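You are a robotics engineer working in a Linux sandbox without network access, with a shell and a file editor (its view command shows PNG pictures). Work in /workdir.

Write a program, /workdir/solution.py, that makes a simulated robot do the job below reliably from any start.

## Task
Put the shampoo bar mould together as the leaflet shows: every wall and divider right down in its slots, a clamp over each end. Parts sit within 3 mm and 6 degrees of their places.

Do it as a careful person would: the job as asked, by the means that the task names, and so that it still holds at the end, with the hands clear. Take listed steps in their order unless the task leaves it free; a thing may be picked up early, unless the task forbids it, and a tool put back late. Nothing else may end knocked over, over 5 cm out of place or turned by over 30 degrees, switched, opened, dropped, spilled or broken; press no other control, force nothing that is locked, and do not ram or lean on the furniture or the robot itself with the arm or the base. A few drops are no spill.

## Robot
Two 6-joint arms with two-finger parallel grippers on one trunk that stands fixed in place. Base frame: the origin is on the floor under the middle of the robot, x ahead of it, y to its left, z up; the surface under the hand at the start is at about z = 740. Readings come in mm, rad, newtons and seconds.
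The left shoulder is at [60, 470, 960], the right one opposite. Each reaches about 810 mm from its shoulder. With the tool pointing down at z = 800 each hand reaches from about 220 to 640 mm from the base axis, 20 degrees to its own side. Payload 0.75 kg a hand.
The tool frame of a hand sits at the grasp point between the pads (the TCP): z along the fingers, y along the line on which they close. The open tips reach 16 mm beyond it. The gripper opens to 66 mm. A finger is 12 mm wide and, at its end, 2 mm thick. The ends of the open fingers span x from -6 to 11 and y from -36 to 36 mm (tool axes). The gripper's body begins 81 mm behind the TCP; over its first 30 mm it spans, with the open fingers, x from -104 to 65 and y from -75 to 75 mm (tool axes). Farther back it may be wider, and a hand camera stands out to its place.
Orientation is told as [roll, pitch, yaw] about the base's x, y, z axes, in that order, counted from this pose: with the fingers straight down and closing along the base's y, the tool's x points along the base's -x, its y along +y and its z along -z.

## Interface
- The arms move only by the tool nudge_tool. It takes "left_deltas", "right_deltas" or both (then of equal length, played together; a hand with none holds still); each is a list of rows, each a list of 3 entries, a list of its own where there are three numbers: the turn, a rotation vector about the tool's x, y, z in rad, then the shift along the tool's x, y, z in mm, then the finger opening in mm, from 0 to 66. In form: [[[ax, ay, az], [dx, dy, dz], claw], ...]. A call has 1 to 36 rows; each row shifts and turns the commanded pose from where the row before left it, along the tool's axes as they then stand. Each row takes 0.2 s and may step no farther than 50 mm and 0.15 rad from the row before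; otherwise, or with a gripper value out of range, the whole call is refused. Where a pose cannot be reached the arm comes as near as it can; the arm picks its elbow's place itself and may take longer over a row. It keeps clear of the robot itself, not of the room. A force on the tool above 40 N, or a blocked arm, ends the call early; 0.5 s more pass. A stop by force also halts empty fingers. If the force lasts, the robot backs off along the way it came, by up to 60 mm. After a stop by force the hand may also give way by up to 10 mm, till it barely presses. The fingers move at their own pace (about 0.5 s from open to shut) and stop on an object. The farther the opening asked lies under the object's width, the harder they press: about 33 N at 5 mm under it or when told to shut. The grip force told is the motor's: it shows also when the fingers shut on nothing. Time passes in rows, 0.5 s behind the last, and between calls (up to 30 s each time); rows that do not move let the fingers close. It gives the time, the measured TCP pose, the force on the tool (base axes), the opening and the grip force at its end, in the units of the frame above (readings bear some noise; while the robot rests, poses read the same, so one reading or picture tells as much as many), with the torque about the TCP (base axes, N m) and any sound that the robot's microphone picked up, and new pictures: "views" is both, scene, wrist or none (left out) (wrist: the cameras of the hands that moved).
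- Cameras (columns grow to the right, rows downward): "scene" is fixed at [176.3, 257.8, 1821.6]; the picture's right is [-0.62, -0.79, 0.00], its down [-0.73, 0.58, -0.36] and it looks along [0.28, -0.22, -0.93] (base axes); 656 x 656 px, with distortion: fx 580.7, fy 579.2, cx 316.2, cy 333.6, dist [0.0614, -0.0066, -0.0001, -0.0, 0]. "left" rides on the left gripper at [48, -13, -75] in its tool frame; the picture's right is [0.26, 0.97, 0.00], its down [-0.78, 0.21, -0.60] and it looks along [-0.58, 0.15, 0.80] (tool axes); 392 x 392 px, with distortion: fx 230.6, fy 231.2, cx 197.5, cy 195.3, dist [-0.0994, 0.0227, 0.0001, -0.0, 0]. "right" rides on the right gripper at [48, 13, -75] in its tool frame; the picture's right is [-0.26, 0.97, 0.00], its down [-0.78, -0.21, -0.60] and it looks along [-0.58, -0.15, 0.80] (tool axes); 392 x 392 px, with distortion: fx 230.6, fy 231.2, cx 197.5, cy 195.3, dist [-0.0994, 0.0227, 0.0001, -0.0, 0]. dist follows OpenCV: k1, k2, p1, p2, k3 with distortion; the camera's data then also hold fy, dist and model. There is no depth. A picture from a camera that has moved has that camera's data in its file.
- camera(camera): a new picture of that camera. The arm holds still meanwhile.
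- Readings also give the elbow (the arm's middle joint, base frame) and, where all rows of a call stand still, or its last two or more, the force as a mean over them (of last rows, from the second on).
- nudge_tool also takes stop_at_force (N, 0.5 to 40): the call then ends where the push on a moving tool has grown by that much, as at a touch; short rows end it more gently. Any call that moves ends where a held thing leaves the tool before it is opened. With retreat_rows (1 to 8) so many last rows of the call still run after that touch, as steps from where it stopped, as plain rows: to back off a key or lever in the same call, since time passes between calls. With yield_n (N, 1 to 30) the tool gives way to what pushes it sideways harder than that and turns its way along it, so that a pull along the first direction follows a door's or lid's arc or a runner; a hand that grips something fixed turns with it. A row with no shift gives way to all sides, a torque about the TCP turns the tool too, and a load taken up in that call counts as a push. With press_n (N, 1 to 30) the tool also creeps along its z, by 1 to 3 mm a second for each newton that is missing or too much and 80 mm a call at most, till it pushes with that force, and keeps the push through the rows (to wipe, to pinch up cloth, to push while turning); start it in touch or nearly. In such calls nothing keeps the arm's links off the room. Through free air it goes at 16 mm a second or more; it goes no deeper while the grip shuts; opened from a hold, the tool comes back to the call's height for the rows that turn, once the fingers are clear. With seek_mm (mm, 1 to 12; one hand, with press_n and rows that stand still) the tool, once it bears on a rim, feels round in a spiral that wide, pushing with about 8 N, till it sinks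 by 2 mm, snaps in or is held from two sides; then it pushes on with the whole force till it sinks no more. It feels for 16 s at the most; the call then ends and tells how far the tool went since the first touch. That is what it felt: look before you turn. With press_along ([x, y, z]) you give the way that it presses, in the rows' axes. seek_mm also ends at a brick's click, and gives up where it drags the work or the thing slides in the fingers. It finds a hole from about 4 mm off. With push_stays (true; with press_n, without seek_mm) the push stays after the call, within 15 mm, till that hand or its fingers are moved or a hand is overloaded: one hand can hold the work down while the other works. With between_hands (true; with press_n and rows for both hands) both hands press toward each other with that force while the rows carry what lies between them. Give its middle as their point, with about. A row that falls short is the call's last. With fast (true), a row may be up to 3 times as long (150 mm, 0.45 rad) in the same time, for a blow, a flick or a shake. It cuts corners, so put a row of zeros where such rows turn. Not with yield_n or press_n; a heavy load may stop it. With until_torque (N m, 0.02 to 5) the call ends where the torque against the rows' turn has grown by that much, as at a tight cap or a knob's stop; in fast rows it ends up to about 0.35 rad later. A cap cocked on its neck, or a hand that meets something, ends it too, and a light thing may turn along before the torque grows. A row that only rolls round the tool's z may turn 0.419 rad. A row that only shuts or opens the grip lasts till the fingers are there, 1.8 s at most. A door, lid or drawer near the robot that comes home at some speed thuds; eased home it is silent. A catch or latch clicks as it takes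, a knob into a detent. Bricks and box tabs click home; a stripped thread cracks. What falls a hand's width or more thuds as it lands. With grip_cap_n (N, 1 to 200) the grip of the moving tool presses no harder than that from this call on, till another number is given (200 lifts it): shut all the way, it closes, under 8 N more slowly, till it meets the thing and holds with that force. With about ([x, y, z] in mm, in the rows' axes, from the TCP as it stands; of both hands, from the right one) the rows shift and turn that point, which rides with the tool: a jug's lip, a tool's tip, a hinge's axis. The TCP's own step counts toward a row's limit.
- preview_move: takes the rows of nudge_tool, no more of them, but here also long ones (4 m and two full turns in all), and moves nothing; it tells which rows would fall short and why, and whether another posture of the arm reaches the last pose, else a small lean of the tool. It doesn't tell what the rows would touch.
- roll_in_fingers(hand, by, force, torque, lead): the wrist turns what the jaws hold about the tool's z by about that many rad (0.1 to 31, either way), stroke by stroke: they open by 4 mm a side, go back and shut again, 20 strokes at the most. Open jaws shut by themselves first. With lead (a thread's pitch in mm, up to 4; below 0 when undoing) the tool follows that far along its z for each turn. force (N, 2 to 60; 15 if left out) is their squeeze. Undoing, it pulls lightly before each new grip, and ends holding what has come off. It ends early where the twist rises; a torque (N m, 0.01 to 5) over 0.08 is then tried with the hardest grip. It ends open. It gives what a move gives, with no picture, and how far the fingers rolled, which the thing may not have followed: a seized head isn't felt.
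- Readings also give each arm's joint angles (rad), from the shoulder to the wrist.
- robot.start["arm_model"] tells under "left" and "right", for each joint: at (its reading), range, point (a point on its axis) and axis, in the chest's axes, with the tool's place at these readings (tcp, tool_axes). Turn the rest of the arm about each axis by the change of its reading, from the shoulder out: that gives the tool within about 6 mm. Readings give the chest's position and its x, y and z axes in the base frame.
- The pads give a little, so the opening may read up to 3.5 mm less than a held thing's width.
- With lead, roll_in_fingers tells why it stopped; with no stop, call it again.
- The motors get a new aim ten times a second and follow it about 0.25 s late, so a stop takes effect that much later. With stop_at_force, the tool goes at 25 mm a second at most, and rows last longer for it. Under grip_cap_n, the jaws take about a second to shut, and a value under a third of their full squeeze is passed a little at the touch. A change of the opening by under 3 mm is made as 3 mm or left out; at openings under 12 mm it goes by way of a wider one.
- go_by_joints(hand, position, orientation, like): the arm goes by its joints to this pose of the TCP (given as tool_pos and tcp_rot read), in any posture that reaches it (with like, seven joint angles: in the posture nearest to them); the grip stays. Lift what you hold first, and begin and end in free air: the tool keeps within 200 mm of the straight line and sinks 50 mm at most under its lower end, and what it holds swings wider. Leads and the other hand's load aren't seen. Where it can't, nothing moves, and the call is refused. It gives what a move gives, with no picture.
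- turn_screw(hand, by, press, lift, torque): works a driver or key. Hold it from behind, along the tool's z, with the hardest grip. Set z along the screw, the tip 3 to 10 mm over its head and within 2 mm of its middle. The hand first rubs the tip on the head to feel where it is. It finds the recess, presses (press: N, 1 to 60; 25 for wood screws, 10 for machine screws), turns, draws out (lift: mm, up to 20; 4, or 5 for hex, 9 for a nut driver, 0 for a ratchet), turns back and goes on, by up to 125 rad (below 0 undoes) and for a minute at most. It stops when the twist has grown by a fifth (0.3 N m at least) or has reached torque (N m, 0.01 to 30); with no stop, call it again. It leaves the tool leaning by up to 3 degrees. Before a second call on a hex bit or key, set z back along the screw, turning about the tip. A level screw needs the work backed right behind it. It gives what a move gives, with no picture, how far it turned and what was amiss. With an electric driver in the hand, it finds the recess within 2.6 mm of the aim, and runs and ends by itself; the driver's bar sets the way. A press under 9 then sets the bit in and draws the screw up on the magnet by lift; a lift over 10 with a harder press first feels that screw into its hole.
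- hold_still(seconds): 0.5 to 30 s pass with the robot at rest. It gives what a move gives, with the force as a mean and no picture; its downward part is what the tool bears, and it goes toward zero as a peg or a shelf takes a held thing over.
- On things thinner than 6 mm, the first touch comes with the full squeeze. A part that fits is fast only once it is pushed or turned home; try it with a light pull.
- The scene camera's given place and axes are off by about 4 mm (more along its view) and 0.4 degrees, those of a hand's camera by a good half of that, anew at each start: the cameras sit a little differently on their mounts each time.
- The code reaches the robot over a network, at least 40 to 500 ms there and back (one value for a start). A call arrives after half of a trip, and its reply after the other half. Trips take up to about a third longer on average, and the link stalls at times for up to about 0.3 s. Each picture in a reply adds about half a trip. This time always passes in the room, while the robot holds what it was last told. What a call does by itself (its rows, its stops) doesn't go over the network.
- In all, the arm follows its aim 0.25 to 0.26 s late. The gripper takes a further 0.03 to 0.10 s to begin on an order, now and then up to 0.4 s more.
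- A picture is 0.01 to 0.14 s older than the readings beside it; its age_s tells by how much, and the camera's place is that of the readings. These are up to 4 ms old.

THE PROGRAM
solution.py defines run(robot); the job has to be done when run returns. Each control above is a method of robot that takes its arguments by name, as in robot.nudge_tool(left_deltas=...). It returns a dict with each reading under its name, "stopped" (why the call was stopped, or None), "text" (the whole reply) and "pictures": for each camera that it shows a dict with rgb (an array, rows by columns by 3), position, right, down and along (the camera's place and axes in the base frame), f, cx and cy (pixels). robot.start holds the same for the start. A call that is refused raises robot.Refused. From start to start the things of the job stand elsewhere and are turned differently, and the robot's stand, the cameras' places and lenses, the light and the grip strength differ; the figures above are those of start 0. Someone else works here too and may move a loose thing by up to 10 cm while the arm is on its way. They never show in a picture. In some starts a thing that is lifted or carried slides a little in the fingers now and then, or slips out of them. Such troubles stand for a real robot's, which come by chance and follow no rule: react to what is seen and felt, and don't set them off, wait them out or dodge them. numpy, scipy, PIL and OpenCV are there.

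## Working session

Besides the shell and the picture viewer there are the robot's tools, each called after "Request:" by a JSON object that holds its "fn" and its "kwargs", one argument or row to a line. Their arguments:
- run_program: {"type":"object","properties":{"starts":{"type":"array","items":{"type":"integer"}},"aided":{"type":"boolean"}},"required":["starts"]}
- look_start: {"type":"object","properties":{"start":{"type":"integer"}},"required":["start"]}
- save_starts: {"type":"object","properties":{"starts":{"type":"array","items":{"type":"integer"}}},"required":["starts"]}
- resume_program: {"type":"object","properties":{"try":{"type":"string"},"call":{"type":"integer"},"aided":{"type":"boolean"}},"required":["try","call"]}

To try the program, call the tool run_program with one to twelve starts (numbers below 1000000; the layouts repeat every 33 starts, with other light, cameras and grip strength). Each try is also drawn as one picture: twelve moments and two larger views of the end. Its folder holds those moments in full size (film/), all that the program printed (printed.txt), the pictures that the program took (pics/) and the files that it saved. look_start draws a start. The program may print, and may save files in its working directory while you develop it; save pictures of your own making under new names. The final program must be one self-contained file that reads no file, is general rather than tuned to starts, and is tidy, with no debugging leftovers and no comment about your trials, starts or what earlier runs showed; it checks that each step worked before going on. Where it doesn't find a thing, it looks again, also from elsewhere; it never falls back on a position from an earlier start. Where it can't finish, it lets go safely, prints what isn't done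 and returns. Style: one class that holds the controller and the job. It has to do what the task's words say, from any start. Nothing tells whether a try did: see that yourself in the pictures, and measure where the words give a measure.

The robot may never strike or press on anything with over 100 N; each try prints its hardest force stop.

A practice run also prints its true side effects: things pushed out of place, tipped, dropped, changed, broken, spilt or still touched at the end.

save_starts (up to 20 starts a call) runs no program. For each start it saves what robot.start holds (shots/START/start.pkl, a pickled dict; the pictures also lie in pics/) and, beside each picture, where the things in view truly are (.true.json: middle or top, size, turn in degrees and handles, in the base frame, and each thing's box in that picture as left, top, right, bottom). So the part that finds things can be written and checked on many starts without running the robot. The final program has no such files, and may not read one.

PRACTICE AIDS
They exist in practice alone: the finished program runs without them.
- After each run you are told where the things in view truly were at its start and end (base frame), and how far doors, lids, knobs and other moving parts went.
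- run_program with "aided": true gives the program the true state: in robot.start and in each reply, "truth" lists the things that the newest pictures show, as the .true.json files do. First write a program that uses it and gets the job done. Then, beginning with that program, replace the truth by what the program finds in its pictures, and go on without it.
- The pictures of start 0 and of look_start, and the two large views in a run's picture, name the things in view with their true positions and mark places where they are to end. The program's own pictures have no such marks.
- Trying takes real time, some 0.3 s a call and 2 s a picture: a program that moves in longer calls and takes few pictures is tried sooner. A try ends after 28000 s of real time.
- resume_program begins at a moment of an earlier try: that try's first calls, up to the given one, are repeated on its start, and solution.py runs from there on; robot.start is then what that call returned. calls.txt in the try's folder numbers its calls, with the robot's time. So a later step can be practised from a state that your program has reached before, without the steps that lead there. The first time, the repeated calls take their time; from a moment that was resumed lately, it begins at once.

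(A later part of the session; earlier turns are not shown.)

```bash
cd /workdir && cat runs/015_start4/printed.txt | cut -c1-210 | head -230
```

```text
dict_keys(['stopped', 'text', 'taken', 'truth', 'pictures'])
   camera creep [-0.89 -1.01 -0.92 0.35 1.00 -0.60]
  look 1 left shift [0.5 0.2 6.9] turn [-4.1 2.0 3.7] jump [0.5 0.2 6.9] [-4.1 2.0 3.7]
      base 318/357 short 54/65 short 47/61 board 157/175 0.1s
   camera creep [-0.31 -1.21 -0.79 1.08 1.45 0.76]
  look 2 left shift [2.0 1.1 8.1] turn [-3.3 2.0 4.5] jump [1.5 0.9 1.3] [0.8 0.0 0.7]
      base 308/349 short 28/38 short 29/40 board 61/98 0.1s
== drag [528.0 -18.0] -89 -> [360.0 -0.0] -49 room [13 11 10 12 22 31 41 50] w 15.5
   now [356.0 -5.9] -50
   camera creep [-0.34 -0.54 -0.80 1.10 1.23 0.32]
  look 3 left shift [1.3 -0.5 -0.2] turn [-2.8 2.3 4.3] jump [-0.8 -1.6 -8.3] [0.4 0.4 -0.2]
      base 308/354 0.1s
== pick left side [514.0 278.0 780.0] t 61.1
   camera creep [-1.27 -0.25 0.28 2.30 -0.30 -0.99]
  look 4 left shift [-3.6 -0.3 -1.8] turn [-4.0 0.4 4.0] jump [-4.1 -0.5 -8.6] [0.1 -1.6 0.3]
      board 174/239 side 198/203 side 137/140 long 79/90 clamp 84/105 0.2s
  plan cost 0.10 tilt 0 lean -18 tips [0.0 0.0 12.0] q [0.92 0.70 1.38 -0.06 0.80 0.01] w 11.5
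   camera creep [0.71 0.17 -0.04 -1.28 -0.67 -0.33]
  look 5 right shift [1.6 7.0 13.2] turn [2.8 1.8 -2.8] jump [1.6 7.0 13.2] [2.8 1.8 -2.8]
   camera creep [-0.04 -0.98 -0.33 0.43 1.43 -0.15]
  look 5 left shift [0.3 0.6 8.7] turn [-2.5 0.9 5.6] jump [-1.7 -0.5 0.6] [0.8 -1.0 1.1]
      base 697/718 side 333/380 0.3s
   camera creep [0.72 0.25 -0.10 -0.90 -0.79 -0.36]
  look 6 right shift [1.5 6.9 12.8] turn [2.8 1.8 -2.8] jump [-0.1 -0.1 -0.4] [-0.0 0.0 -0.0]
   camera creep [0.14 -1.05 -0.75 1.08 0.60 -0.54]
  look 6 left shift [0.6 0.7 8.4] turn [-2.6 1.0 5.7] jump [0.3 0.2 -0.3] [-0.1 0.0 0.2]
      base 651/676 side 335/378 0.2s
  entry    near [-3.4 1.8 14.7] far [-3.3 2.3 22.0] roll -0.1 F [1.8 -1.3 0.9] w 11.1 slip [1.0 0.1 0.3 0.3 0.3 -0.5]
  entered  near [0.9 2.4 2.8] far [1.1 2.9 10.6] roll -0.1 F [2.4 -1.6 3.2] w 11.1 slip [1.0 0.1 0.3 0.3 0.3 -0.5]
  down     near [0.1 1.7 2.7] far [0.1 2.7 4.3] roll 0.1 F [-11.5 14.3 17.0] w 11.1 slip [1.0 0.1 0.3 0.3 0.3 -0.5]
   camera creep [0.82 -0.02 0.01 -0.57 -1.19 -0.16]
  look 7 right shift [1.4 6.8 13.3] turn [2.8 1.9 -2.7] jump [-0.1 -0.1 0.5] [-0.0 0.1 0.1]
   camera creep [-0.20 -0.81 -0.59 2.03 1.87 0.15]
  look 7 left shift [1.5 1.6 8.5] turn [-2.7 0.9 5.6] jump [0.8 0.9 0.1] [-0.1 -0.0 -0.2]
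      base 563/583 side 263/299 0.2s
  seen     near [0.7 0.6 3.4] far [0.7 0.8 3.5] roll -0.3 F [-9.3 10.5 9.4] w 11.1 slip [1.0 -0.3 0.2 -0.1 -0.2 -0.0]
== pick left side [579.0 277.9 780.0] t 108.1
   camera creep [-0.53 -1.13 -0.80 2.36 1.23 1.03]
  look 8 left shift [2.8 1.4 6.4] turn [-4.3 0.3 4.6] jump [0.7 0.3 -1.8] [-0.9 -1.7 0.2]
      board 95/118 side 178/183 long 296/331 0.1s
  plan cost 0.10 tilt 0 lean -18 tips [0.0 0.0 12.0] q [1.15 0.77 1.27 -0.13 0.86 0.26] w 11.5
   camera creep [0.79 0.34 0.09 0.10 -1.73 0.18]
  look 9 right shift [0.0 7.1 13.5] turn [1.7 2.7 -3.3] jump [-1.4 0.3 0.2] [-1.1 0.9 -0.6]
   camera creep [0.12 -1.79 -0.81 2.61 1.59 0.08]
  look 9 left shift [3.3 0.8 4.0] turn [-3.6 3.9 5.0] jump [2.0 1.2 4.2] [-0.8 1.5 0.7]
      base 286/302 side 123/131 side 224/290 0.2s
   camera creep [0.94 0.18 0.05 0.28 -1.70 0.12]
  look 10 right shift [-0.4 6.8 14.1] turn [2.1 2.2 -3.3] jump [-0.4 -0.3 0.6] [0.4 -0.6 0.1]
   camera creep [-0.03 -1.25 -0.79 1.86 2.33 -0.39]
  look 10 left shift [5.1 2.1 4.0] turn [-3.5 3.5 5.0] jump [1.8 1.4 0.0] [0.1 -0.3 0.1]
      base 260/262 side 169/188 side 233/292 0.1s
  entry    near [-4.1 -0.1 15.9] far [-4.0 0.2 22.6] roll -0.1 F [-0.8 4.7 0.8] w 11.5 slip [2.0 -1.1 6.0 -1.4 -1.0 -0.3]
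  entered  near [-3.3 -0.0 8.8] far [-3.1 -0.1 18.7] roll 0.2 F [0.9 -1.6 12.4] w 11.5 slip [2.0 -1.1 6.0 -1.4 -1.0 -0.3]
  down     near [-4.2 -1.5 9.3] far [-4.2 -1.8 14.1] roll -0.1 F [-6.7 11.7 22.1] w 11.5 slip [2.0 -1.1 6.0 -1.4 -1.0 -0.3]
   camera creep [0.76 0.08 -0.03 -0.97 -1.22 0.29]
  look 11 right shift [-0.8 6.6 14.7] turn [2.2 2.1 -3.1] jump [-0.3 -0.2 0.6] [0.2 -0.1 0.1]
   camera creep [0.07 -0.82 -0.34 0.68 0.52 -0.26]
  look 11 left shift [6.1 2.8 4.0] turn [-3.5 3.5 4.9] jump [1.0 0.7 -0.1] [0.0 0.0 -0.1]
      base 208/237 side 120/131 side 220/285 0.1s
  seen     near [-3.1 -1.7 10.5] far [-3.0 -1.1 14.6] roll 0.1 F [-7.3 14.3 15.2] w 11.5 slip [1.1 -0.9 7.0 -1.4 -0.8 -0.3]
== pick right end [653.0 -408.3 774.0] t 156.5
   camera creep [0.20 1.34 0.04 1.36 3.10 3.72]
  look 12 right shift [-5.6 -3.6 -1.8] turn [4.1 -1.1 -0.9] jump [-7.1 -10.5 -14.6] [1.3 -3.0 1.8]
      board 78/78 end 126/133 short 69/80 short 172/210 0.2s
  plan cost 0.88 tilt 2 lean 0 tips [-14.0 0.0 6.0] q [0.82 0.81 1.15 -0.04 1.25 0.12] w 8.9
   camera creep [-0.69 -1.06 -0.66 0.17 1.52 -0.88]
  look 13 left shift [2.5 1.8 4.8] turn [-3.4 2.1 4.3] jump [2.2 1.2 -4.0] [-1.0 1.1 -1.3]
   camera creep [0.75 -0.15 -0.19 0.08 -1.61 0.13]
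  look 13 right shift [-2.9 7.0 3.9] turn [4.4 1.1 -2.9] jump [-4.4 0.0 -8.9] [1.6 -0.7 -0.1]
      base 285/287 side 277/295 side 278/321 end 192/230 short 28/43 short 22/38 board 245/253 0.4s
   camera creep [-0.33 -1.02 -0.62 1.24 1.46 -0.50]
  look 14 left shift [2.6 1.9 4.9] turn [-3.3 2.0 4.3] jump [0.1 0.1 0.1] [0.2 -0.1 -0.0]
   camera creep [0.32 -0.93 0.34 0.53 -0.55 -0.83]
  look 14 right shift [-3.2 6.8 3.3] turn [4.4 1.1 -2.7] jump [-0.3 -0.2 -0.6] [0.0 -0.1 0.1]
      base 285/287 side 277/295 side 322/342 end 184/204 short 34/49 short 17/33 board 249/259 0.3s
  entry    near [-2.8 -0.4 53.7] far [-2.6 -0.2 60.4] roll 0.1 F [0.8 0.9 3.8] w 8.9 slip [-0.8 -1.6 -3.1 -0.4 -0.5 0.2]
  entered  near [0.7 -0.7 39.9] far [1.0 -0.5 46.8] roll 0.2 F [2.2 1.5 3.1] w 8.9 slip [-0.8 -1.6 -3.1 -0.4 -0.5 0.2]
  down     near [0.1 -0.9 0.4] far [0.1 -0.9 0.5] roll 0.1 F [-1.8 -2.1 16.2] w 8.9 slip [-0.8 -1.6 -3.1 -0.4 -0.5 0.2]
   camera creep [-0.19 -0.88 -0.99 1.70 0.72 0.14]
  look 15 left shift [2.5 1.6 5.6] turn [-2.2 0.8 4.2] jump [-0.2 -0.3 0.7] [1.1 -1.1 -0.1]
   camera creep [0.90 -0.15 -0.23 -0.28 -1.60 -0.55]
  look 15 right shift [-1.3 10.3 2.9] turn [4.4 0.6 -3.4] jump [1.9 3.5 -0.4] [-0.1 -0.5 -0.6]
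      base 224/229 side 306/349 side 271/299 end 152/165 short 26/47 short 53/60 board 147/202 0.3s
  seen     near [-1.5 -0.1 -1.3] far [-1.5 -1.4 0.9] roll -0.1 F [-3.2 -2.1 9.0] w 8.9 slip [-0.8 -1.8 -3.3 -0.2 -1.2 0.1]
== pick right end [660.8 -266.0 774.0] t 202.9
   camera creep [1.25 0.44 0.33 -0.99 -3.43 0.23]
  look 16 right shift [-8.9 -5.5 -5.0] turn [4.4 0.4 -2.9] jump [-6.0 -12.5 -8.9] [-0.0 -0.7 0.0]
      board 81/81 end 170/177 short 44/49 short 116/133 0.1s
  plan cost 1.49 tilt 5 lean -24 tips [26.0 -0.0 6.0] q [1.27 0.76 1.28 -0.33 0.83 0.73] w 8.9
   camera creep [-0.01 -0.98 -0.61 1.26 2.39 0.01]
  look 17 left shift [1.2 2.6 4.7] turn [-2.9 1.9 5.5] jump [-1.3 1.0 -0.9] [-0.7 1.1 1.3]
   camera creep [0.49 -0.17 0.21 -3.08 0.11 -0.87]
  look 17 right shift [-3.5 5.1 4.0] turn [3.0 2.5 -2.0] jump [-5.1 -1.9 -8.8] [0.2 0.6 0.8]
      base 247/255 side 204/259 side 172/184 end 200/225 end 40/43 clamp 120/153 0.3s
   camera creep [-0.09 -0.94 -0.72 1.56 2.36 0.22]
  look 18 left shift [1.3 2.6 4.7] turn [-2.8 1.9 5.5] jump [0.2 -0.0 -0.0] [0.1 -0.0 0.0]
   camera creep [0.84 0.31 -0.40 -2.35 -1.23 -0.41]
  look 18 right shift [-4.1 5.1 4.2] turn [3.1 2.7 -2.0] jump [-0.6 -0.0 0.2] [0.1 0.2 0.0]
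      base 267/274 side 250/290 side 182/204 end 204/218 end 15/16 clamp 120/156 0.2s
  entry    near [-3.1 0.6 54.3] far [-2.9 0.6 61.0] roll 0.1 F [0.0 -2.1 1.4] w 8.9 slip [-0.6 1.3 -11.3 -0.9 0.4 0.5]
  entered  near [0.4 -0.2 40.7] far [0.6 -0.3 47.6] roll -0.0 F [0.9 1.2 4.7] w 8.9 slip [-0.6 1.3 -11.3 -0.9 0.4 0.5]
  down     near [-0.5 -0.6 0.1] far [-0.5 -0.7 0.5] roll -0.1 F [-3.7 -9.6 10.8] w 8.9 slip [-0.6 1.3 -11.3 -0.9 0.4 0.5]
   camera creep [-0.04 -1.03 -0.62 0.38 1.90 0.34]
  look 19 left shift [1.2 2.6 5.2] turn [-2.9 1.8 5.5] jump [-0.1 0.0 0.5] [-0.1 -0.1 -0.0]
   camera creep [0.64 0.23 0.07 -1.15 -1.11 -0.38]
  look 19 right shift [-2.7 4.8 4.9] turn [2.6 3.3 -2.5] jump [1.4 -0.3 0.6] [-0.5 0.7 -0.5]
      base 224/326 side 105/118 side 166/221 end 97/109 end 51/57 clamp 109/144 0.3s
  seen     near [-0.1 -0.4 -0.0] far [-0.1 0.2 -0.5] roll -0.3 F [-2.6 -3.2 5.0] w 8.9 slip [-0.7 1.3 -12.0 -1.0 0.8 0.5]
== pick left long [648.9 278.0 774.0] t 253.1
   camera creep [-0.50 -1.82 -0.80 1.30 0.87 -0.58]
  look 20 left shift [1.1 2.1 6.9] turn [-4.3 -0.5 3.7] jump [-1.7 0.7 0.5] [0.0 -0.8 -0.9]
      board 104/104 long 219/235 0.1s
  plan cost 0.39 tilt 0 lean -24 tips [-40.0 0.0 6.0] q [1.06 0.58 1.67 -0.14 0.55 0.20] w 3.0
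   camera creep [0.78 0.18 -0.04 -1.70 -0.17 -1.21]
  look 21 right shift [-0.1 6.6 7.4] turn [3.4 1.1 -3.0] jump [-1.5 -0.3 -5.9] [0.6 -0.8 -0.3]
   camera creep [-0.30 -0.89 -0.58 -0.50 -0.74 -0.06]
  look 21 left shift [3.1 2.2 4.3] turn [-3.3 2.1 4.7] jump [0.5 0.4 -0.4] [0.2 0.1 0.4]
      base 334/358 side 367/399 side 303/314 long 241/286 end 60/63 0.3s
   camera creep [0.57 0.14 -0.10 -1.49 -0.15 -1.36]
  look 22 right shift [-0.1 6.5 7.4] turn [3.3 1.1 -3.0] jump [-0.0 -0.0 -0.0] [-0.1 0.0 -0.0]
   camera creep [-0.44 -0.81 -0.73 0.87 1.63 0.14]
  look 22 left shift [3.1 2.4 4.0] turn [-3.2 2.2 4.9] jump [0.1 0.2 -0.3] [0.1 0.1 0.2]
      base 341/363 side 282/294 side 324/343 long 370/408 end 51/52 0.2s
  entry    near [-3.3 0.2 53.4] far [-3.2 0.4 61.0] roll -0.2 F [0.2 0.0 2.2] w 3.0 slip [0.5 -0.1 -0.1 0.0 0.3 -0.1]
  entered  near [1.4 -0.7 39.9] far [1.5 -1.0 46.9] roll -0.1 F [0.3 -1.6 2.8] w 3.0 slip [0.5 -0.1 -0.1 0.0 0.3 -0.1]
  down     near [-1.7 -0.7 -0.1] far [-1.7 -1.0 1.7] roll 0.1 F [-4.1 5.6 15.9] w 3.0 slip [0.5 -0.1 -0.1 0.0 0.3 -0.1]
   camera creep [1.20 0.26 -0.09 -0.25 -1.61 -0.59]
  look 23 right shift [-0.2 6.5 8.3] turn [3.1 1.2 -3.0] jump [-0.1 -0.0 0.9] [-0.2 0.1 0.0]
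   camera creep [-0.09 -0.77 -0.76 0.06 1.02 -0.14]
  look 23 left shift [5.3 3.5 3.9] turn [-3.2 2.4 5.4] jump [2.2 1.1 -0.1] [-0.1 0.3 0.5]
      base 273/292 side 246/265 side 221/268 long 250/275 end 43/53 end 45/50 0.3s
  seen     near [-0.8 1.3 0.1] far [-0.8 1.4 0.7] roll -0.0 F [-2.6 4.1 5.0] w 3.0 slip [0.2 -0.1 -0.3 0.1 0.4 -0.2]
== pick right short [525.8 -263.4 780.0] t 302.3
   camera creep [-0.34 0.37 0.91 0.12 -1.76 0.51]
  look 24 right shift [6.2 -2.1 -0.7] turn [4.8 5.1 -2.4] jump [11.8 1.5 1.1] [0.8 6.3 -1.3]
      board 134/229 short 114/207 short 50/100 short 80/121 short 29/55 clamp 45/86 0.2s
  plan cost 0.06 tilt 0 lean -18 tips [-16.0 0.0 12.0] q [0.99 0.56 1.63 -0.31 0.69 0.45] w 3.0
   camera creep [0.00 -0.97 -0.84 0.03 1.63 -0.04]
  look 25 left shift [2.9 2.1 4.5] turn [-3.4 2.0 4.7] jump [0.4 0.5 -1.1] [-1.2 1.2 0.5]
   camera creep [0.42 -0.56 0.29 -1.85 -0.24 -0.55]
  look 25 right shift [-2.1 5.1 5.2] turn [3.8 1.2 -2.8] jump [1.1 -1.7 1.9] [-0.6 0.1 -0.0]
      base 284/290 side 452/487 side 268/288 long 512/564 end 201/209 end 187/199 short 171/201 0.5s
   camera creep [0.01 -1.05 -0.78 0.32 1.54 0.03]
  look 26 left shift [2.9 2.0 4.3] turn [-3.2 2.2 4.7] jump [-0.0 -0.0 -0.2] [0.2 0.1 0.0]
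   camera creep [0.52 0.29 -0.23 -0.18 -0.29 -0.21]
  look 26 right shift [-2.0 5.2 6.3] turn [3.5 1.3 -2.9] jump [0.0 0.1 1.1] [-0.2 0.2 -0.1]
      base 240/252 side 387/415 side 328/347 long 528/579 end 202/207 end 128/159 short 169/202 0.4s
  entry    near [-3.0 -0.1 53.6] far [-2.7 -0.3 60.5] roll -0.1 F [-1.0 -2.2 1.8] w 3.0 slip [-1.0 -2.1 -1.1 0.4 2.4 -0.2]
  entered  near [1.9 -0.3 40.3] far [2.1 -0.5 47.2] roll -0.1 F [0.9 2.1 3.8] w 3.0 slip [-1.0 -2.1 -1.1 0.4 2.4 -0.2]
  down     near [-0.3 0.2 -0.5] far [-0.3 -0.0 0.3] roll -0.0 F [-1.6 -3.0 12.0] w 3.0 slip [-1.0 -2.1 -1.1 0.4 2.4 -0.2]
   camera creep [-0.27 -0.88 -0.71 1.30 1.36 0.44]
  look 27 left shift [2.8 2.0 4.8] turn [-3.2 2.1 4.7] jump [-0.1 0.0 0.5] [-0.0 -0.1 -0.0]
   camera creep [0.90 0.16 0.11 0.25 -1.72 -1.45]
  look 27 right shift [-0.0 5.0 5.1] turn [3.4 1.4 -3.3] jump [2.0 -0.2 -1.2] [-0.1 0.1 -0.4]
      base 221/238 side 96/240 side 362/393 long 321/364 end 200/205 end 107/121 short 120/131 0.4s
  seen     near [-1.1 -0.6 -0.1] far [-1.1 -1.5 1.5] roll -0.0 F [-2.6 -3.0 4.5] w 3.0 slip [-1.6 -1.8 1.2 0.5 1.9 -0.2]
== pick right short [523.5 -408.1 780.0] t 347.7
   camera creep [-0.63 0.56 0.85 0.50 0.69 1.29]
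  look 28 right shift [-5.1 -4.7 -2.8] turn [4.7 -0.3 -3.8] jump [0.4 -1.2 -1.1] [0.6 0.8 -2.9]
      board 174/203 short 83/195 short 38/121 clamp 80/90 0.1s
  plan cost 0.06 tilt 0 lean -18 tips [-16.0 0.0 12.0] q [1.02 0.63 1.46 -0.17 0.82 0.37] w 3.0
   camera creep [-0.45 -0.92 -0.60 1.40 2.12 0.58]
  look 29 left shift [2.8 2.0 4.2] turn [-3.1 2.0 4.7] jump [0.0 -0.1 -0.6] [0.1 -0.0 0.0]
   camera creep [0.46 -0.23 -0.13 -1.13 -1.42 -0.93]
  look 29 right shift [-2.1 5.7 5.2] turn [3.5 1.6 -2.9] jump [-0.1 0.5 -1.2] [-0.1 0.3 0.0]
      base 318/337 side 351/396 side 227/244 long 441/486 end 168/178 end 133/150 short 142/150 short 120/150 0.6s
   camera creep [-0.45 -0.84 -0.66 1.93 2.15 0.70]
  look 30 left shift [2.8 1.9 4.2] turn [-3.1 2.0 4.7] jump [-0.0 -0.0 0.0] [0.0 -0.0 0.0]
   camera creep [0.81 0.07 -0.09 -0.35 -1.11 -0.08]
  look 30 right shift [-2.0 5.8 5.4] turn [3.5 1.7 -3.0] jump [0.1 0.1 0.2] [0.0 0.1 -0.1]
      base 331/350 side 278/310 side 262/279 long 412/464 end 165/178 end 129/141 short 131/135 short 119/154 0.4s
  entry    near [-3.2 0.5 54.5] far [-3.0 0.5 62.0] roll -0.1 F [0.0 0.3 3.4] w 3.0 slip [1.7 -1.4 0.7 0.2 0.3 0.3]
  entered  near [0.4 0.0 41.1] far [0.7 0.1 48.7] roll -0.1 F [1.6 0.7 3.3] w 3.0 slip [1.7 -1.4 0.7 0.2 0.3 0.3]
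  down     near [-0.7 0.5 0.3] far [-0.7 1.0 1.2] roll 0.1 F [-3.4 -2.1 15.7] w 3.0 slip [1.7 -1.4 0.7 0.2 0.3 0.3]
   camera creep [-0.07 -0.74 -0.82 1.12 1.84 0.60]
  look 31 left shift [2.7 2.0 4.5] turn [-3.1 1.8 4.7] jump [-0.1 0.0 0.3] [0.1 -0.2 0.0]
   camera creep [0.80 0.12 -0.25 -0.57 -0.65 0.52]
  look 31 right shift [-1.2 5.1 5.2] turn [3.2 2.3 -3.6] jump [0.8 -0.6 -0.2] [-0.2 0.6 -0.5]
      base 331/377 side 54/177 side 234/275 long 231/262 end 118/118 end 72/86 short 105/118 short 112/125 0.5s
  seen     near [-0.4 -0.2 -0.1] far [-0.4 -0.8 0.1] roll 0.1 F [-2.9 -3.4 7.9] w 3.0 slip [2.3 -1.6 0.6 0.1 0.1 0.2]
== pick right short [590.6 -264.4 780.0] t 396.4
   camera creep [-0.62 0.86 0.59 0.36 -0.68 1.15]
  look 32 right shift [-1.3 -5.0 -0.5] turn [4.7 0.5 -2.5] jump [-7.5 -2.9 0.2] [-0.2 -4.7 -0.3]
      board 159/201 short 114/122 short 19/48 clamp 8/8 0.1s
   camera creep [1.06 0.18 0.40 -0.83 -0.19 -0.57]
  look 33 right shift [1.4 -1.8 -0.3] turn [5.9 -1.0 -3.6] jump [10.2 3.8 4.6] [1.5 -1.4 -0.8]
      board 116/144 short 109/112 base 1/1 0.1s
  plan cost 0.06 tilt 0 lean -18 tips [16.0 -0.0 12.0] q [1.11 0.68 1.38 -0.18 0.90 0.46] w 3.0
   camera creep [-0.31 -0.77 -0.50 0.98 1.30 -0.12]
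  look 34 left shift [3.0 2.3 4.6] turn [-3.0 1.8 4.7] jump [0.2 0.3 0.4] [0.2 -0.2 0.0]
   camera creep [0.39 -0.37 0.29 -2.18 -0.23 -0.67]
  look 34 right shift [-2.4 6.1 5.1] turn [3.5 2.0 -2.8] jump [-0.4 0.4 -0.3] [-0.0 0.3 0.2]
      base 250/264 side 263/294 side 141/160 long 325/364 end 192/208 end 72/76 short 141/148 short 161/166 short 108/122 0.5s
   camera creep [-0.31 -0.69 -0.56 1.15 1.33 -0.02]
  look 35 left shift [3.1 2.2 4.6] turn [-3.0 1.9 4.7] jump [0.1 -0.0 -0.0] [0.0 0.0 0.0]
   camera creep [0.37 -0.53 -0.11 -1.08 -0.41 -1.49]
  look 35 right shift [-2.8 6.3 4.3] turn [3.4 2.1 -2.9] jump [-0.4 0.2 -0.9] [-0.1 0.1 -0.1]
      base 291/338 side 151/171 side 246/273 long 302/331 end 207/226 end 72/82 short 104/111 short 119/123 short 101/132 0.3s
  entry    near [-3.7 -0.2 53.0] far [-3.4 0.1 60.5] roll -0.1 F [-1.0 -1.2 3.1] w 3.0 slip [-11.5 1.4 -2.5 -0.1 1.9 0.3]
  entered  near [0.6 0.1 39.6] far [0.9 0.0 46.9] roll 0.1 F [1.3 1.3 3.3] w 3.0 slip [-11.5 1.4 -2.5 -0.1 1.9 0.3]
  down     near [-0.0 -1.1 0.2] far [-0.0 -0.8 0.2] roll -0.1 F [-4.6 -4.0 14.9] w 3.0 slip [-11.5 1.4 -2.5 -0.1 1.9 0.3]
   camera creep [-0.24 -0.98 -0.44 1.75 1.20 0.23]
  look 36 left shift [3.1 2.3 4.5] turn [-2.9 1.9 4.8] jump [-0.1 0.0 -0.1] [0.0 -0.0 0.0]
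   camera creep [0.65 0.24 -0.12 -0.30 -0.44 -0.72]
  look 36 right shift [-1.8 6.0 4.8] turn [2.7 3.4 -3.5] jump [1.0 -0.3 0.5] [-0.7 1.3 -0.6]
      base 344/416 side 38/110 side 192/251 long 79/108 end 131/149 end 25/25 short 68/79 short 99/109 short 101/111 0.4s
  seen     near [-0.3 -0.8 -0.0] far [-0.3 0.8 -0.4] roll -0.2 F [-4.1 -3.5 6.2] w 3.0 slip [-12.4 1.6 -2.6 -0.1 3.1 0.2]
== pick right short [588.4 -409.0 780.0] t 452.0
   camera creep [-0.13 0.73 0.69 0.80 -0.98 0.48]
  look 37 right shift [-5.3 -2.2 -1.2] turn [3.5 -1.0 -2.8] jump [0.3 1.4 0.6] [-0.6 0.2 -1.9]
      board 143/170 short 43/164 clamp 26/34 0.1s
  plan cost 0.06 tilt 0 lean -18 tips [-16.0 0.0 12.0] q [1.16 0.72 1.30 -0.18 0.91 0.53] w 3.0
   camera creep [-0.50 -0.78 -0.97 1.70 1.07 -0.43]
  look 38 left shift [2.4 2.6 5.1] turn [-2.9 2.0 5.0] jump [-0.7 0.3 0.5] [0.1 0.2 0.3]
   camera creep [0.67 -0.02 0.00 -1.40 -0.12 -0.57]
  look 38 right shift [-2.5 6.2 5.0] turn [3.3 2.6 -2.3] jump [-0.1 0.1 -0.1] [-0.2 0.6 0.5]
      base 188/197 side 179/204 side 128/146 long 221/239 end 219/233 end 31/31 short 69/71 short 137/140 short 129/134 short 92/139 clamp 158/189 0.5s
   camera creep [-0.50 -0.78 -0.97 1.91 0.98 -0.29]
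  look 39 left shift [2.3 2.6 5.1] turn [-2.8 2.1 5.0] jump [-0.0 -0.0 0.0] [0.0 0.0 0.0]
   camera creep [0.48 0.04 -0.04 -0.77 -1.75 -0.57]
  look 39 right shift [-2.3 6.3 4.8] turn [3.2 2.7 -2.5] jump [0.2 0.1 -0.2] [-0.1 0.1 -0.1]
      base 199/207 side 124/152 side 140/161 long 208/223 end 216/235 end 25/25 short 56/59 short 121/125 short 118/123 short 117/163 clamp 135/175 0.3s
  entry    near [-3.3 0.6 54.2] far [-3.0 0.4 61.3] roll 0.1 F [1.2 2.0 3.3] w 3.0 slip [-3.8 -1.4 2.7 0.2 -1.6 0.4]
  entered  near [0.9 0.5 40.6] far [1.1 0.6 47.7] roll 0.1 F [0.5 2.0 4.2] w 3.0 slip [-3.8 -1.4 2.7 0.2 -1.6 0.4]
  down     near [-0.4 0.3 0.5] far [-0.4 0.5 1.0] roll 0.1 F [-2.2 -6.1 11.7] w 3.0 slip [-3.8 -1.4 2.7 0.2 -1.6 0.4]
   camera creep [-0.39 -0.91 -0.93 0.59 0.36 -0.17]
  look 40 left shift [2.2 2.5 5.1] turn [-2.9 1.9 5.0] jump [-0.1 -0.0 -0.0] [-0.1 -0.2 -0.0]
   camera creep [0.86 -0.07 0.07 -0.86 -0.91 0.26]
  look 40 right shift [-1.3 6.9 4.3] turn [3.3 2.5 -2.9] jump [1.0 0.6 -0.4] [0.2 -0.1 -0.5]
      base 174/193 side 57/85 side 142/179 long 55/78 end 165/184 end 15/18 short 24/47 short 11/15 short 109/125 short 96/110 clamp 116/151 0.4s
```

View /workdir/runs/015_start4/film.png

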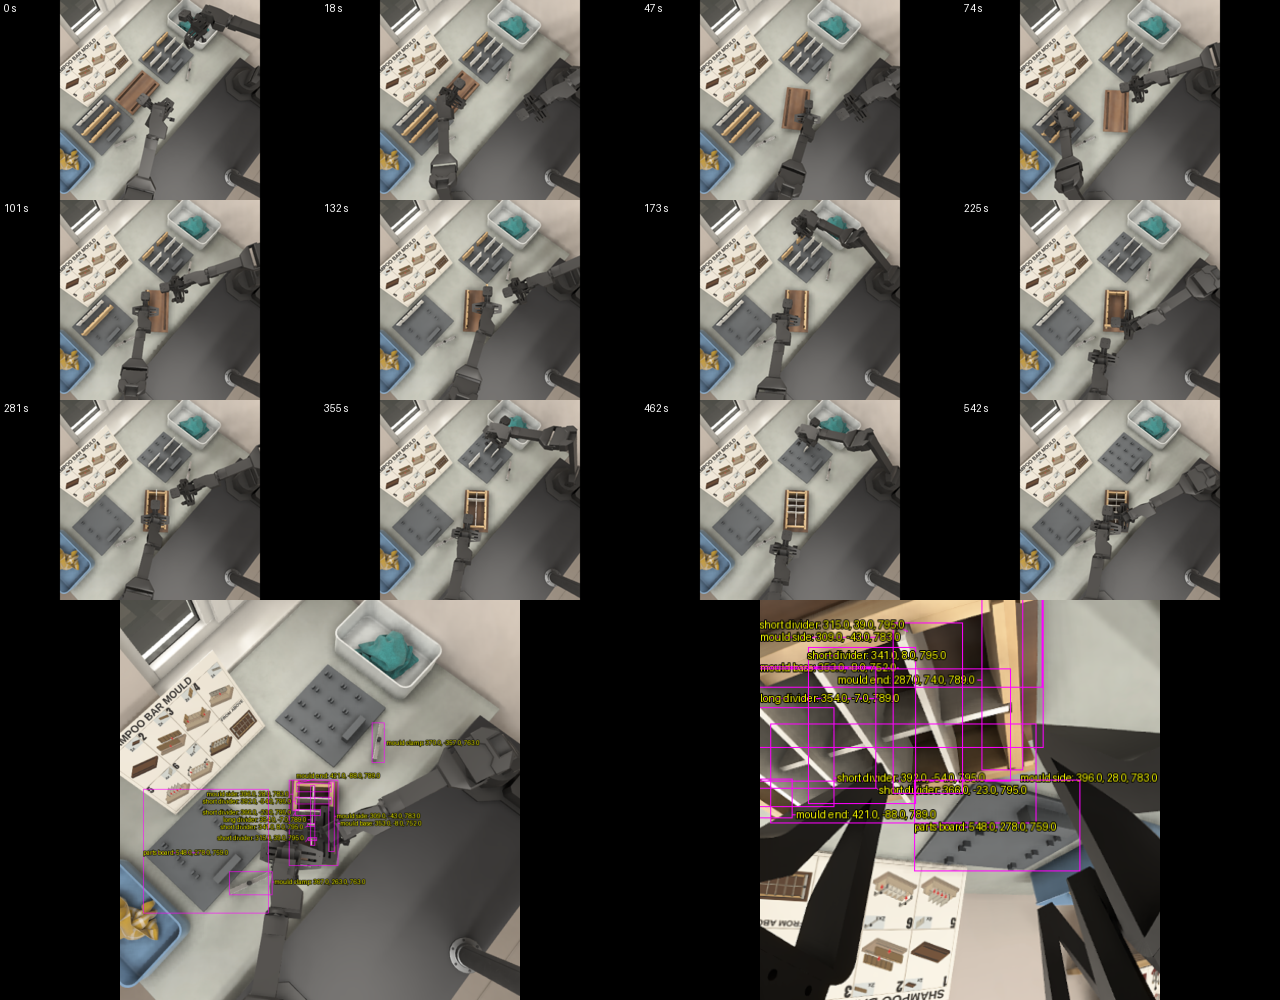

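```bash
cd /workdir && grep -v creep runs/015_start4/printed.txt | cut -c1-210 | sed -n '160,200p'; ls runs/015_start4 | head; cat mont.py; cd runs/015_start4; python ../../mont.py ../../v/m.png 0.75 3 fit_009_left.png fit_009_right.png fit_010_left.png fit_010_right.png fit_011_left.png fit_011_right.png
```

```text
  down     near [-0.4 0.3 0.5] far [-0.4 0.5 1.0] roll 0.1 F [-2.2 -6.1 11.7] w 3.0 slip [-3.8 -1.4 2.7 0.2 -1.6 0.4]
  look 40 left shift [2.2 2.5 5.1] turn [-2.9 1.9 5.0] jump [-0.1 -0.0 -0.0] [-0.1 -0.2 -0.0]
  look 40 right shift [-1.3 6.9 4.3] turn [3.3 2.5 -2.9] jump [1.0 0.6 -0.4] [0.2 -0.1 -0.5]
      base 174/193 side 57/85 side 142/179 long 55/78 end 165/184 end 15/18 short 24/47 short 11/15 short 109/125 short 96/110 clamp 116/151 0.4s
  seen     near [-0.9 0.6 -0.1] far [-0.9 -0.2 0.1] roll -0.1 F [-1.1 -1.9 5.7] w 3.0 slip [-3.7 -1.5 2.5 -0.0 -1.3 0.2]
  !! stop left None ['left hand out of reach, approached as far as the arm can: row 11 (row 11: the arm would meet the other arm; short by 15.0 mm and 0.0 rad)'] [340.7 90.2 904.5]
== pick right clamp [367.1 -352.7 763.0] t 496.0
  !! stop right None ['right hand out of reach, approached as far as the arm can: row 1 (row 1: the arm would meet the other arm; short by 11.0 mm and 0.0 rad)'] [309.4 12.7 851.9]
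  look 41 right shift [-5.1 -4.7 -2.8] turn [4.7 -0.3 -3.8] jump [0.0 0.0 0.0] [0.0 0.0 -0.0]
       0.0s
  !! stop right None ['right hand out of reach, approached as far as the arm can: row 1 (row 1: the arm would meet the other arm; short by 21.0 mm and 0.07 rad)'] [309.6 12.7 852.6]
  !! stop right None ['right hand out of reach, approached as far as the arm can: row 1 (row 1: the arm would meet the other arm; short by 22.0 mm and 0.052 rad)'] [309.6 12.8 853.0]
  !! stop right None ['right hand out of reach, approached as far as the arm can: row 1 (row 1: the arm would meet the other arm; short by 20.0 mm and 0.052 rad)'] [309.9 12.9 853.6]
  !! stop right None ['right hand out of reach, approached as far as the arm can: row 1 (row 1: the arm would meet the other arm; short by 21.0 mm and 0.052 rad)'] [309.9 13.0 853.9]
  !! stop right None ['right hand out of reach, approached as far as the arm can: row 1 (row 1: the arm would meet the other arm; short by 26.0 mm and 0.052 rad)'] [309.9 13.1 854.2]
  plan cost 0.10 tilt 0 lean -18 tips [0.0 0.0 6.0] q [0.84 0.60 1.49 -0.11 0.81 0.16] w 0.0
  !! stop right None ['right hand out of reach, approached as far as the arm can: row 1 (row 1: the arm would meet the other arm; short by 44.0 mm and 0.052 rad)'] [314.3 24.4 871.9]
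  look 42 left shift [1.6 1.0 5.6] turn [-3.0 3.4 4.5] jump [-0.9 -0.6 -0.0] [-0.9 2.6 0.3]
  look 42 right shift [-1.6 6.4 14.1] turn [2.0 2.3 -2.8] jump [-0.9 -0.1 -0.6] [-0.2 0.3 0.3]
      board 159/159 clamp 7/7 0.1s
  !! stop right None ['right hand out of reach, approached as far as the arm can: row 1 (row 1: the arm would meet the other arm; short by 24.0 mm and 0.052 rad)'] [313.5 24.4 871.7]
  !! stop right None ['right hand out of reach, approached as far as the arm can: row 1 (row 1: the arm would meet the other arm; short by 23.0 mm and 0.052 rad)'] [313.5 24.4 871.9]
  look 43 left shift [1.6 1.0 5.6] turn [-3.0 3.5 4.5] jump [0.0 0.0 0.0] [-0.0 0.1 -0.0]
  look 43 right shift [-1.6 6.4 14.1] turn [2.0 2.3 -2.8] jump [0.0 -0.0 -0.0] [-0.0 0.0 -0.0]
      board 159/159 clamp 7/9 0.1s
  !! stop right None ['right hand out of reach, approached as far as the arm can: row 1 (row 1: the arm would meet the other arm; short by 23.0 mm and 0.052 rad)'] [313.6 24.5 872.2]
  !! stop right None ['right hand out of reach, approached as far as the arm can: row 1 (row 1: the arm would meet the other arm; short by 23.0 mm and 0.052 rad)'] [313.6 24.2 872.3]
  !! stop right None ['right hand out of reach, approached as far as the arm can: row 1 (row 1: the arm would meet the other arm; short by 23.0 mm and 0.052 rad)'] [313.7 24.2 872.5]
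  !! stop right None ['right hand out of reach, approached as far as the arm can: row 1 (row 1: the arm would meet the other arm; short by 23.0 mm and 0.052 rad)'] [313.7 24.2 872.7]
  entry    near [-326.5 140.3 -47.9] far [-326.0 134.2 -57.3] roll -1.2 F [4.1 4.0 -6.7] w 0.0 slip [342.4 0.0 -79.0 0.0 1.5 0.0]
  entered  near [-330.4 141.5 -43.6] far [-329.9 135.1 -51.8] roll -0.8 F [-4.8 -17.6 -3.5] w 0.0 slip [342.4 0.0 -79.0 0.0 1.5 0.0]
  !! stop right None ['right hand out of reach, approached as far as the arm can: row 1 (row 1: the arm would meet the other arm; short by 30.0 mm and 0.052 rad)'] [315.2 26.8 874.6]
  down     near [-330.6 141.0 -43.1] far [-330.2 134.3 -51.1] roll -0.8 F [-1.4 -9.2 -7.5] w 0.0 slip [342.4 0.0 -79.0 0.0 1.5 0.0]
  look 44 left shift [1.6 1.0 5.8] turn [-3.0 3.6 4.5] jump [0.0 -0.0 0.1] [-0.0 0.0 -0.0]
  look 44 right shift [-1.6 6.5 14.1] turn [2.0 2.4 -2.8] jump [0.0 0.1 0.0] [0.0 0.0 0.0]
      board 109/109 clamp 14/14 0.1s
  seen     near [-330.4 140.6 -43.2] far [-330.0 133.8 -51.4] roll -0.8 F [-2.0 -10.1 -7.1] w 0.0 slip [342.4 0.0 -79.0 0.0 1.5 0.0]
  !! stop right None ['right hand out of reach, approached as far as the arm can: row 1 (row 1: the arm would meet the other arm; short by 20.0 mm and 0.035 rad)'] [316.4 27.7 875.9]
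  !! stop right None ['right hand out of reach, approached as far as the arm can: row 1 (row 1: the arm would meet the other arm; short by 43.0 mm and 0.052 rad)'] [317.9 27.7 870.2]
== pick left clamp [376.7 266.5 763.0] t 517.3
  !! stop left None ['left hand out of reach, approached as far as the arm can: row 1 (row 1: the arm would meet the other arm; short by 17.0 mm and 0.035 rad)'] [338.6 86.8 900.6]
calls.txt
film
film.png
fit_001_left.png
fit_002_left.png
fit_003_left.png
fit_004_left.png
fit_005_left.png
fit_005_right.png
fit_006_left.png
import sys,cv2,numpy as np
# mont.py out scale cols files...   (suffix :r rotates by 180)
out,sc,cols=sys.argv[1],float(sys.argv[2]),int(sys.argv[3])
ims=[]
for f in sys.argv[4:]:
    r=f.endswith(':r'); f=f[:-2] if r else f
    im=cv2.imread(f)
    if r: im=im[::-1,::-1].copy()
    im=cv2.resize(im,(int(392*sc),int(392*sc*im.shape[0]/im.shape[1])),interpolation=cv2.INTER_CUBIC if 392*sc>im.shape[1] else cv2.INTER_AREA)
    cv2.putText(im,f.split('/')[-1][:-4],(4,14),0,0.5,(0,255,255),1)
    ims.append(im)
while len(ims)%cols: ims.append(np.zeros_like(ims[0]))
cv2.imwrite(out,np.vstack([np.hstack(ims[i:i+cols]) for i in range(0,len(ims),cols)]))
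```

View /workdir/v/m.png

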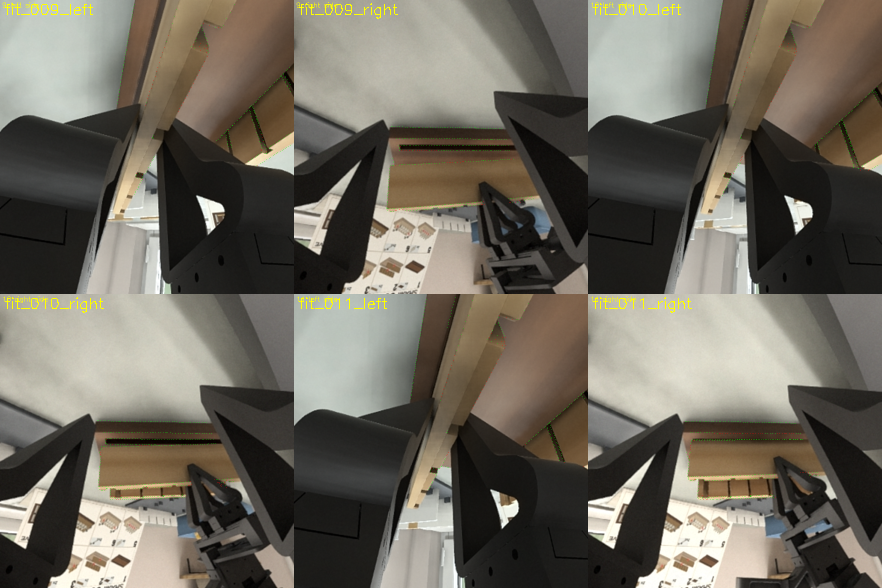

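```bash
cd /workdir/runs/015_start4; python ../../mont.py ../../v/m.png 1.25 3 fit_012_right.png fit_016_right.png fit_024_right.png fit_028_right.png fit_032_right.png fit_037_right.png; df -h /workdir | tail -1; du -sh .
```

```text
/dev/vda        252G  1.7G   80G   3% /
54M	.
```

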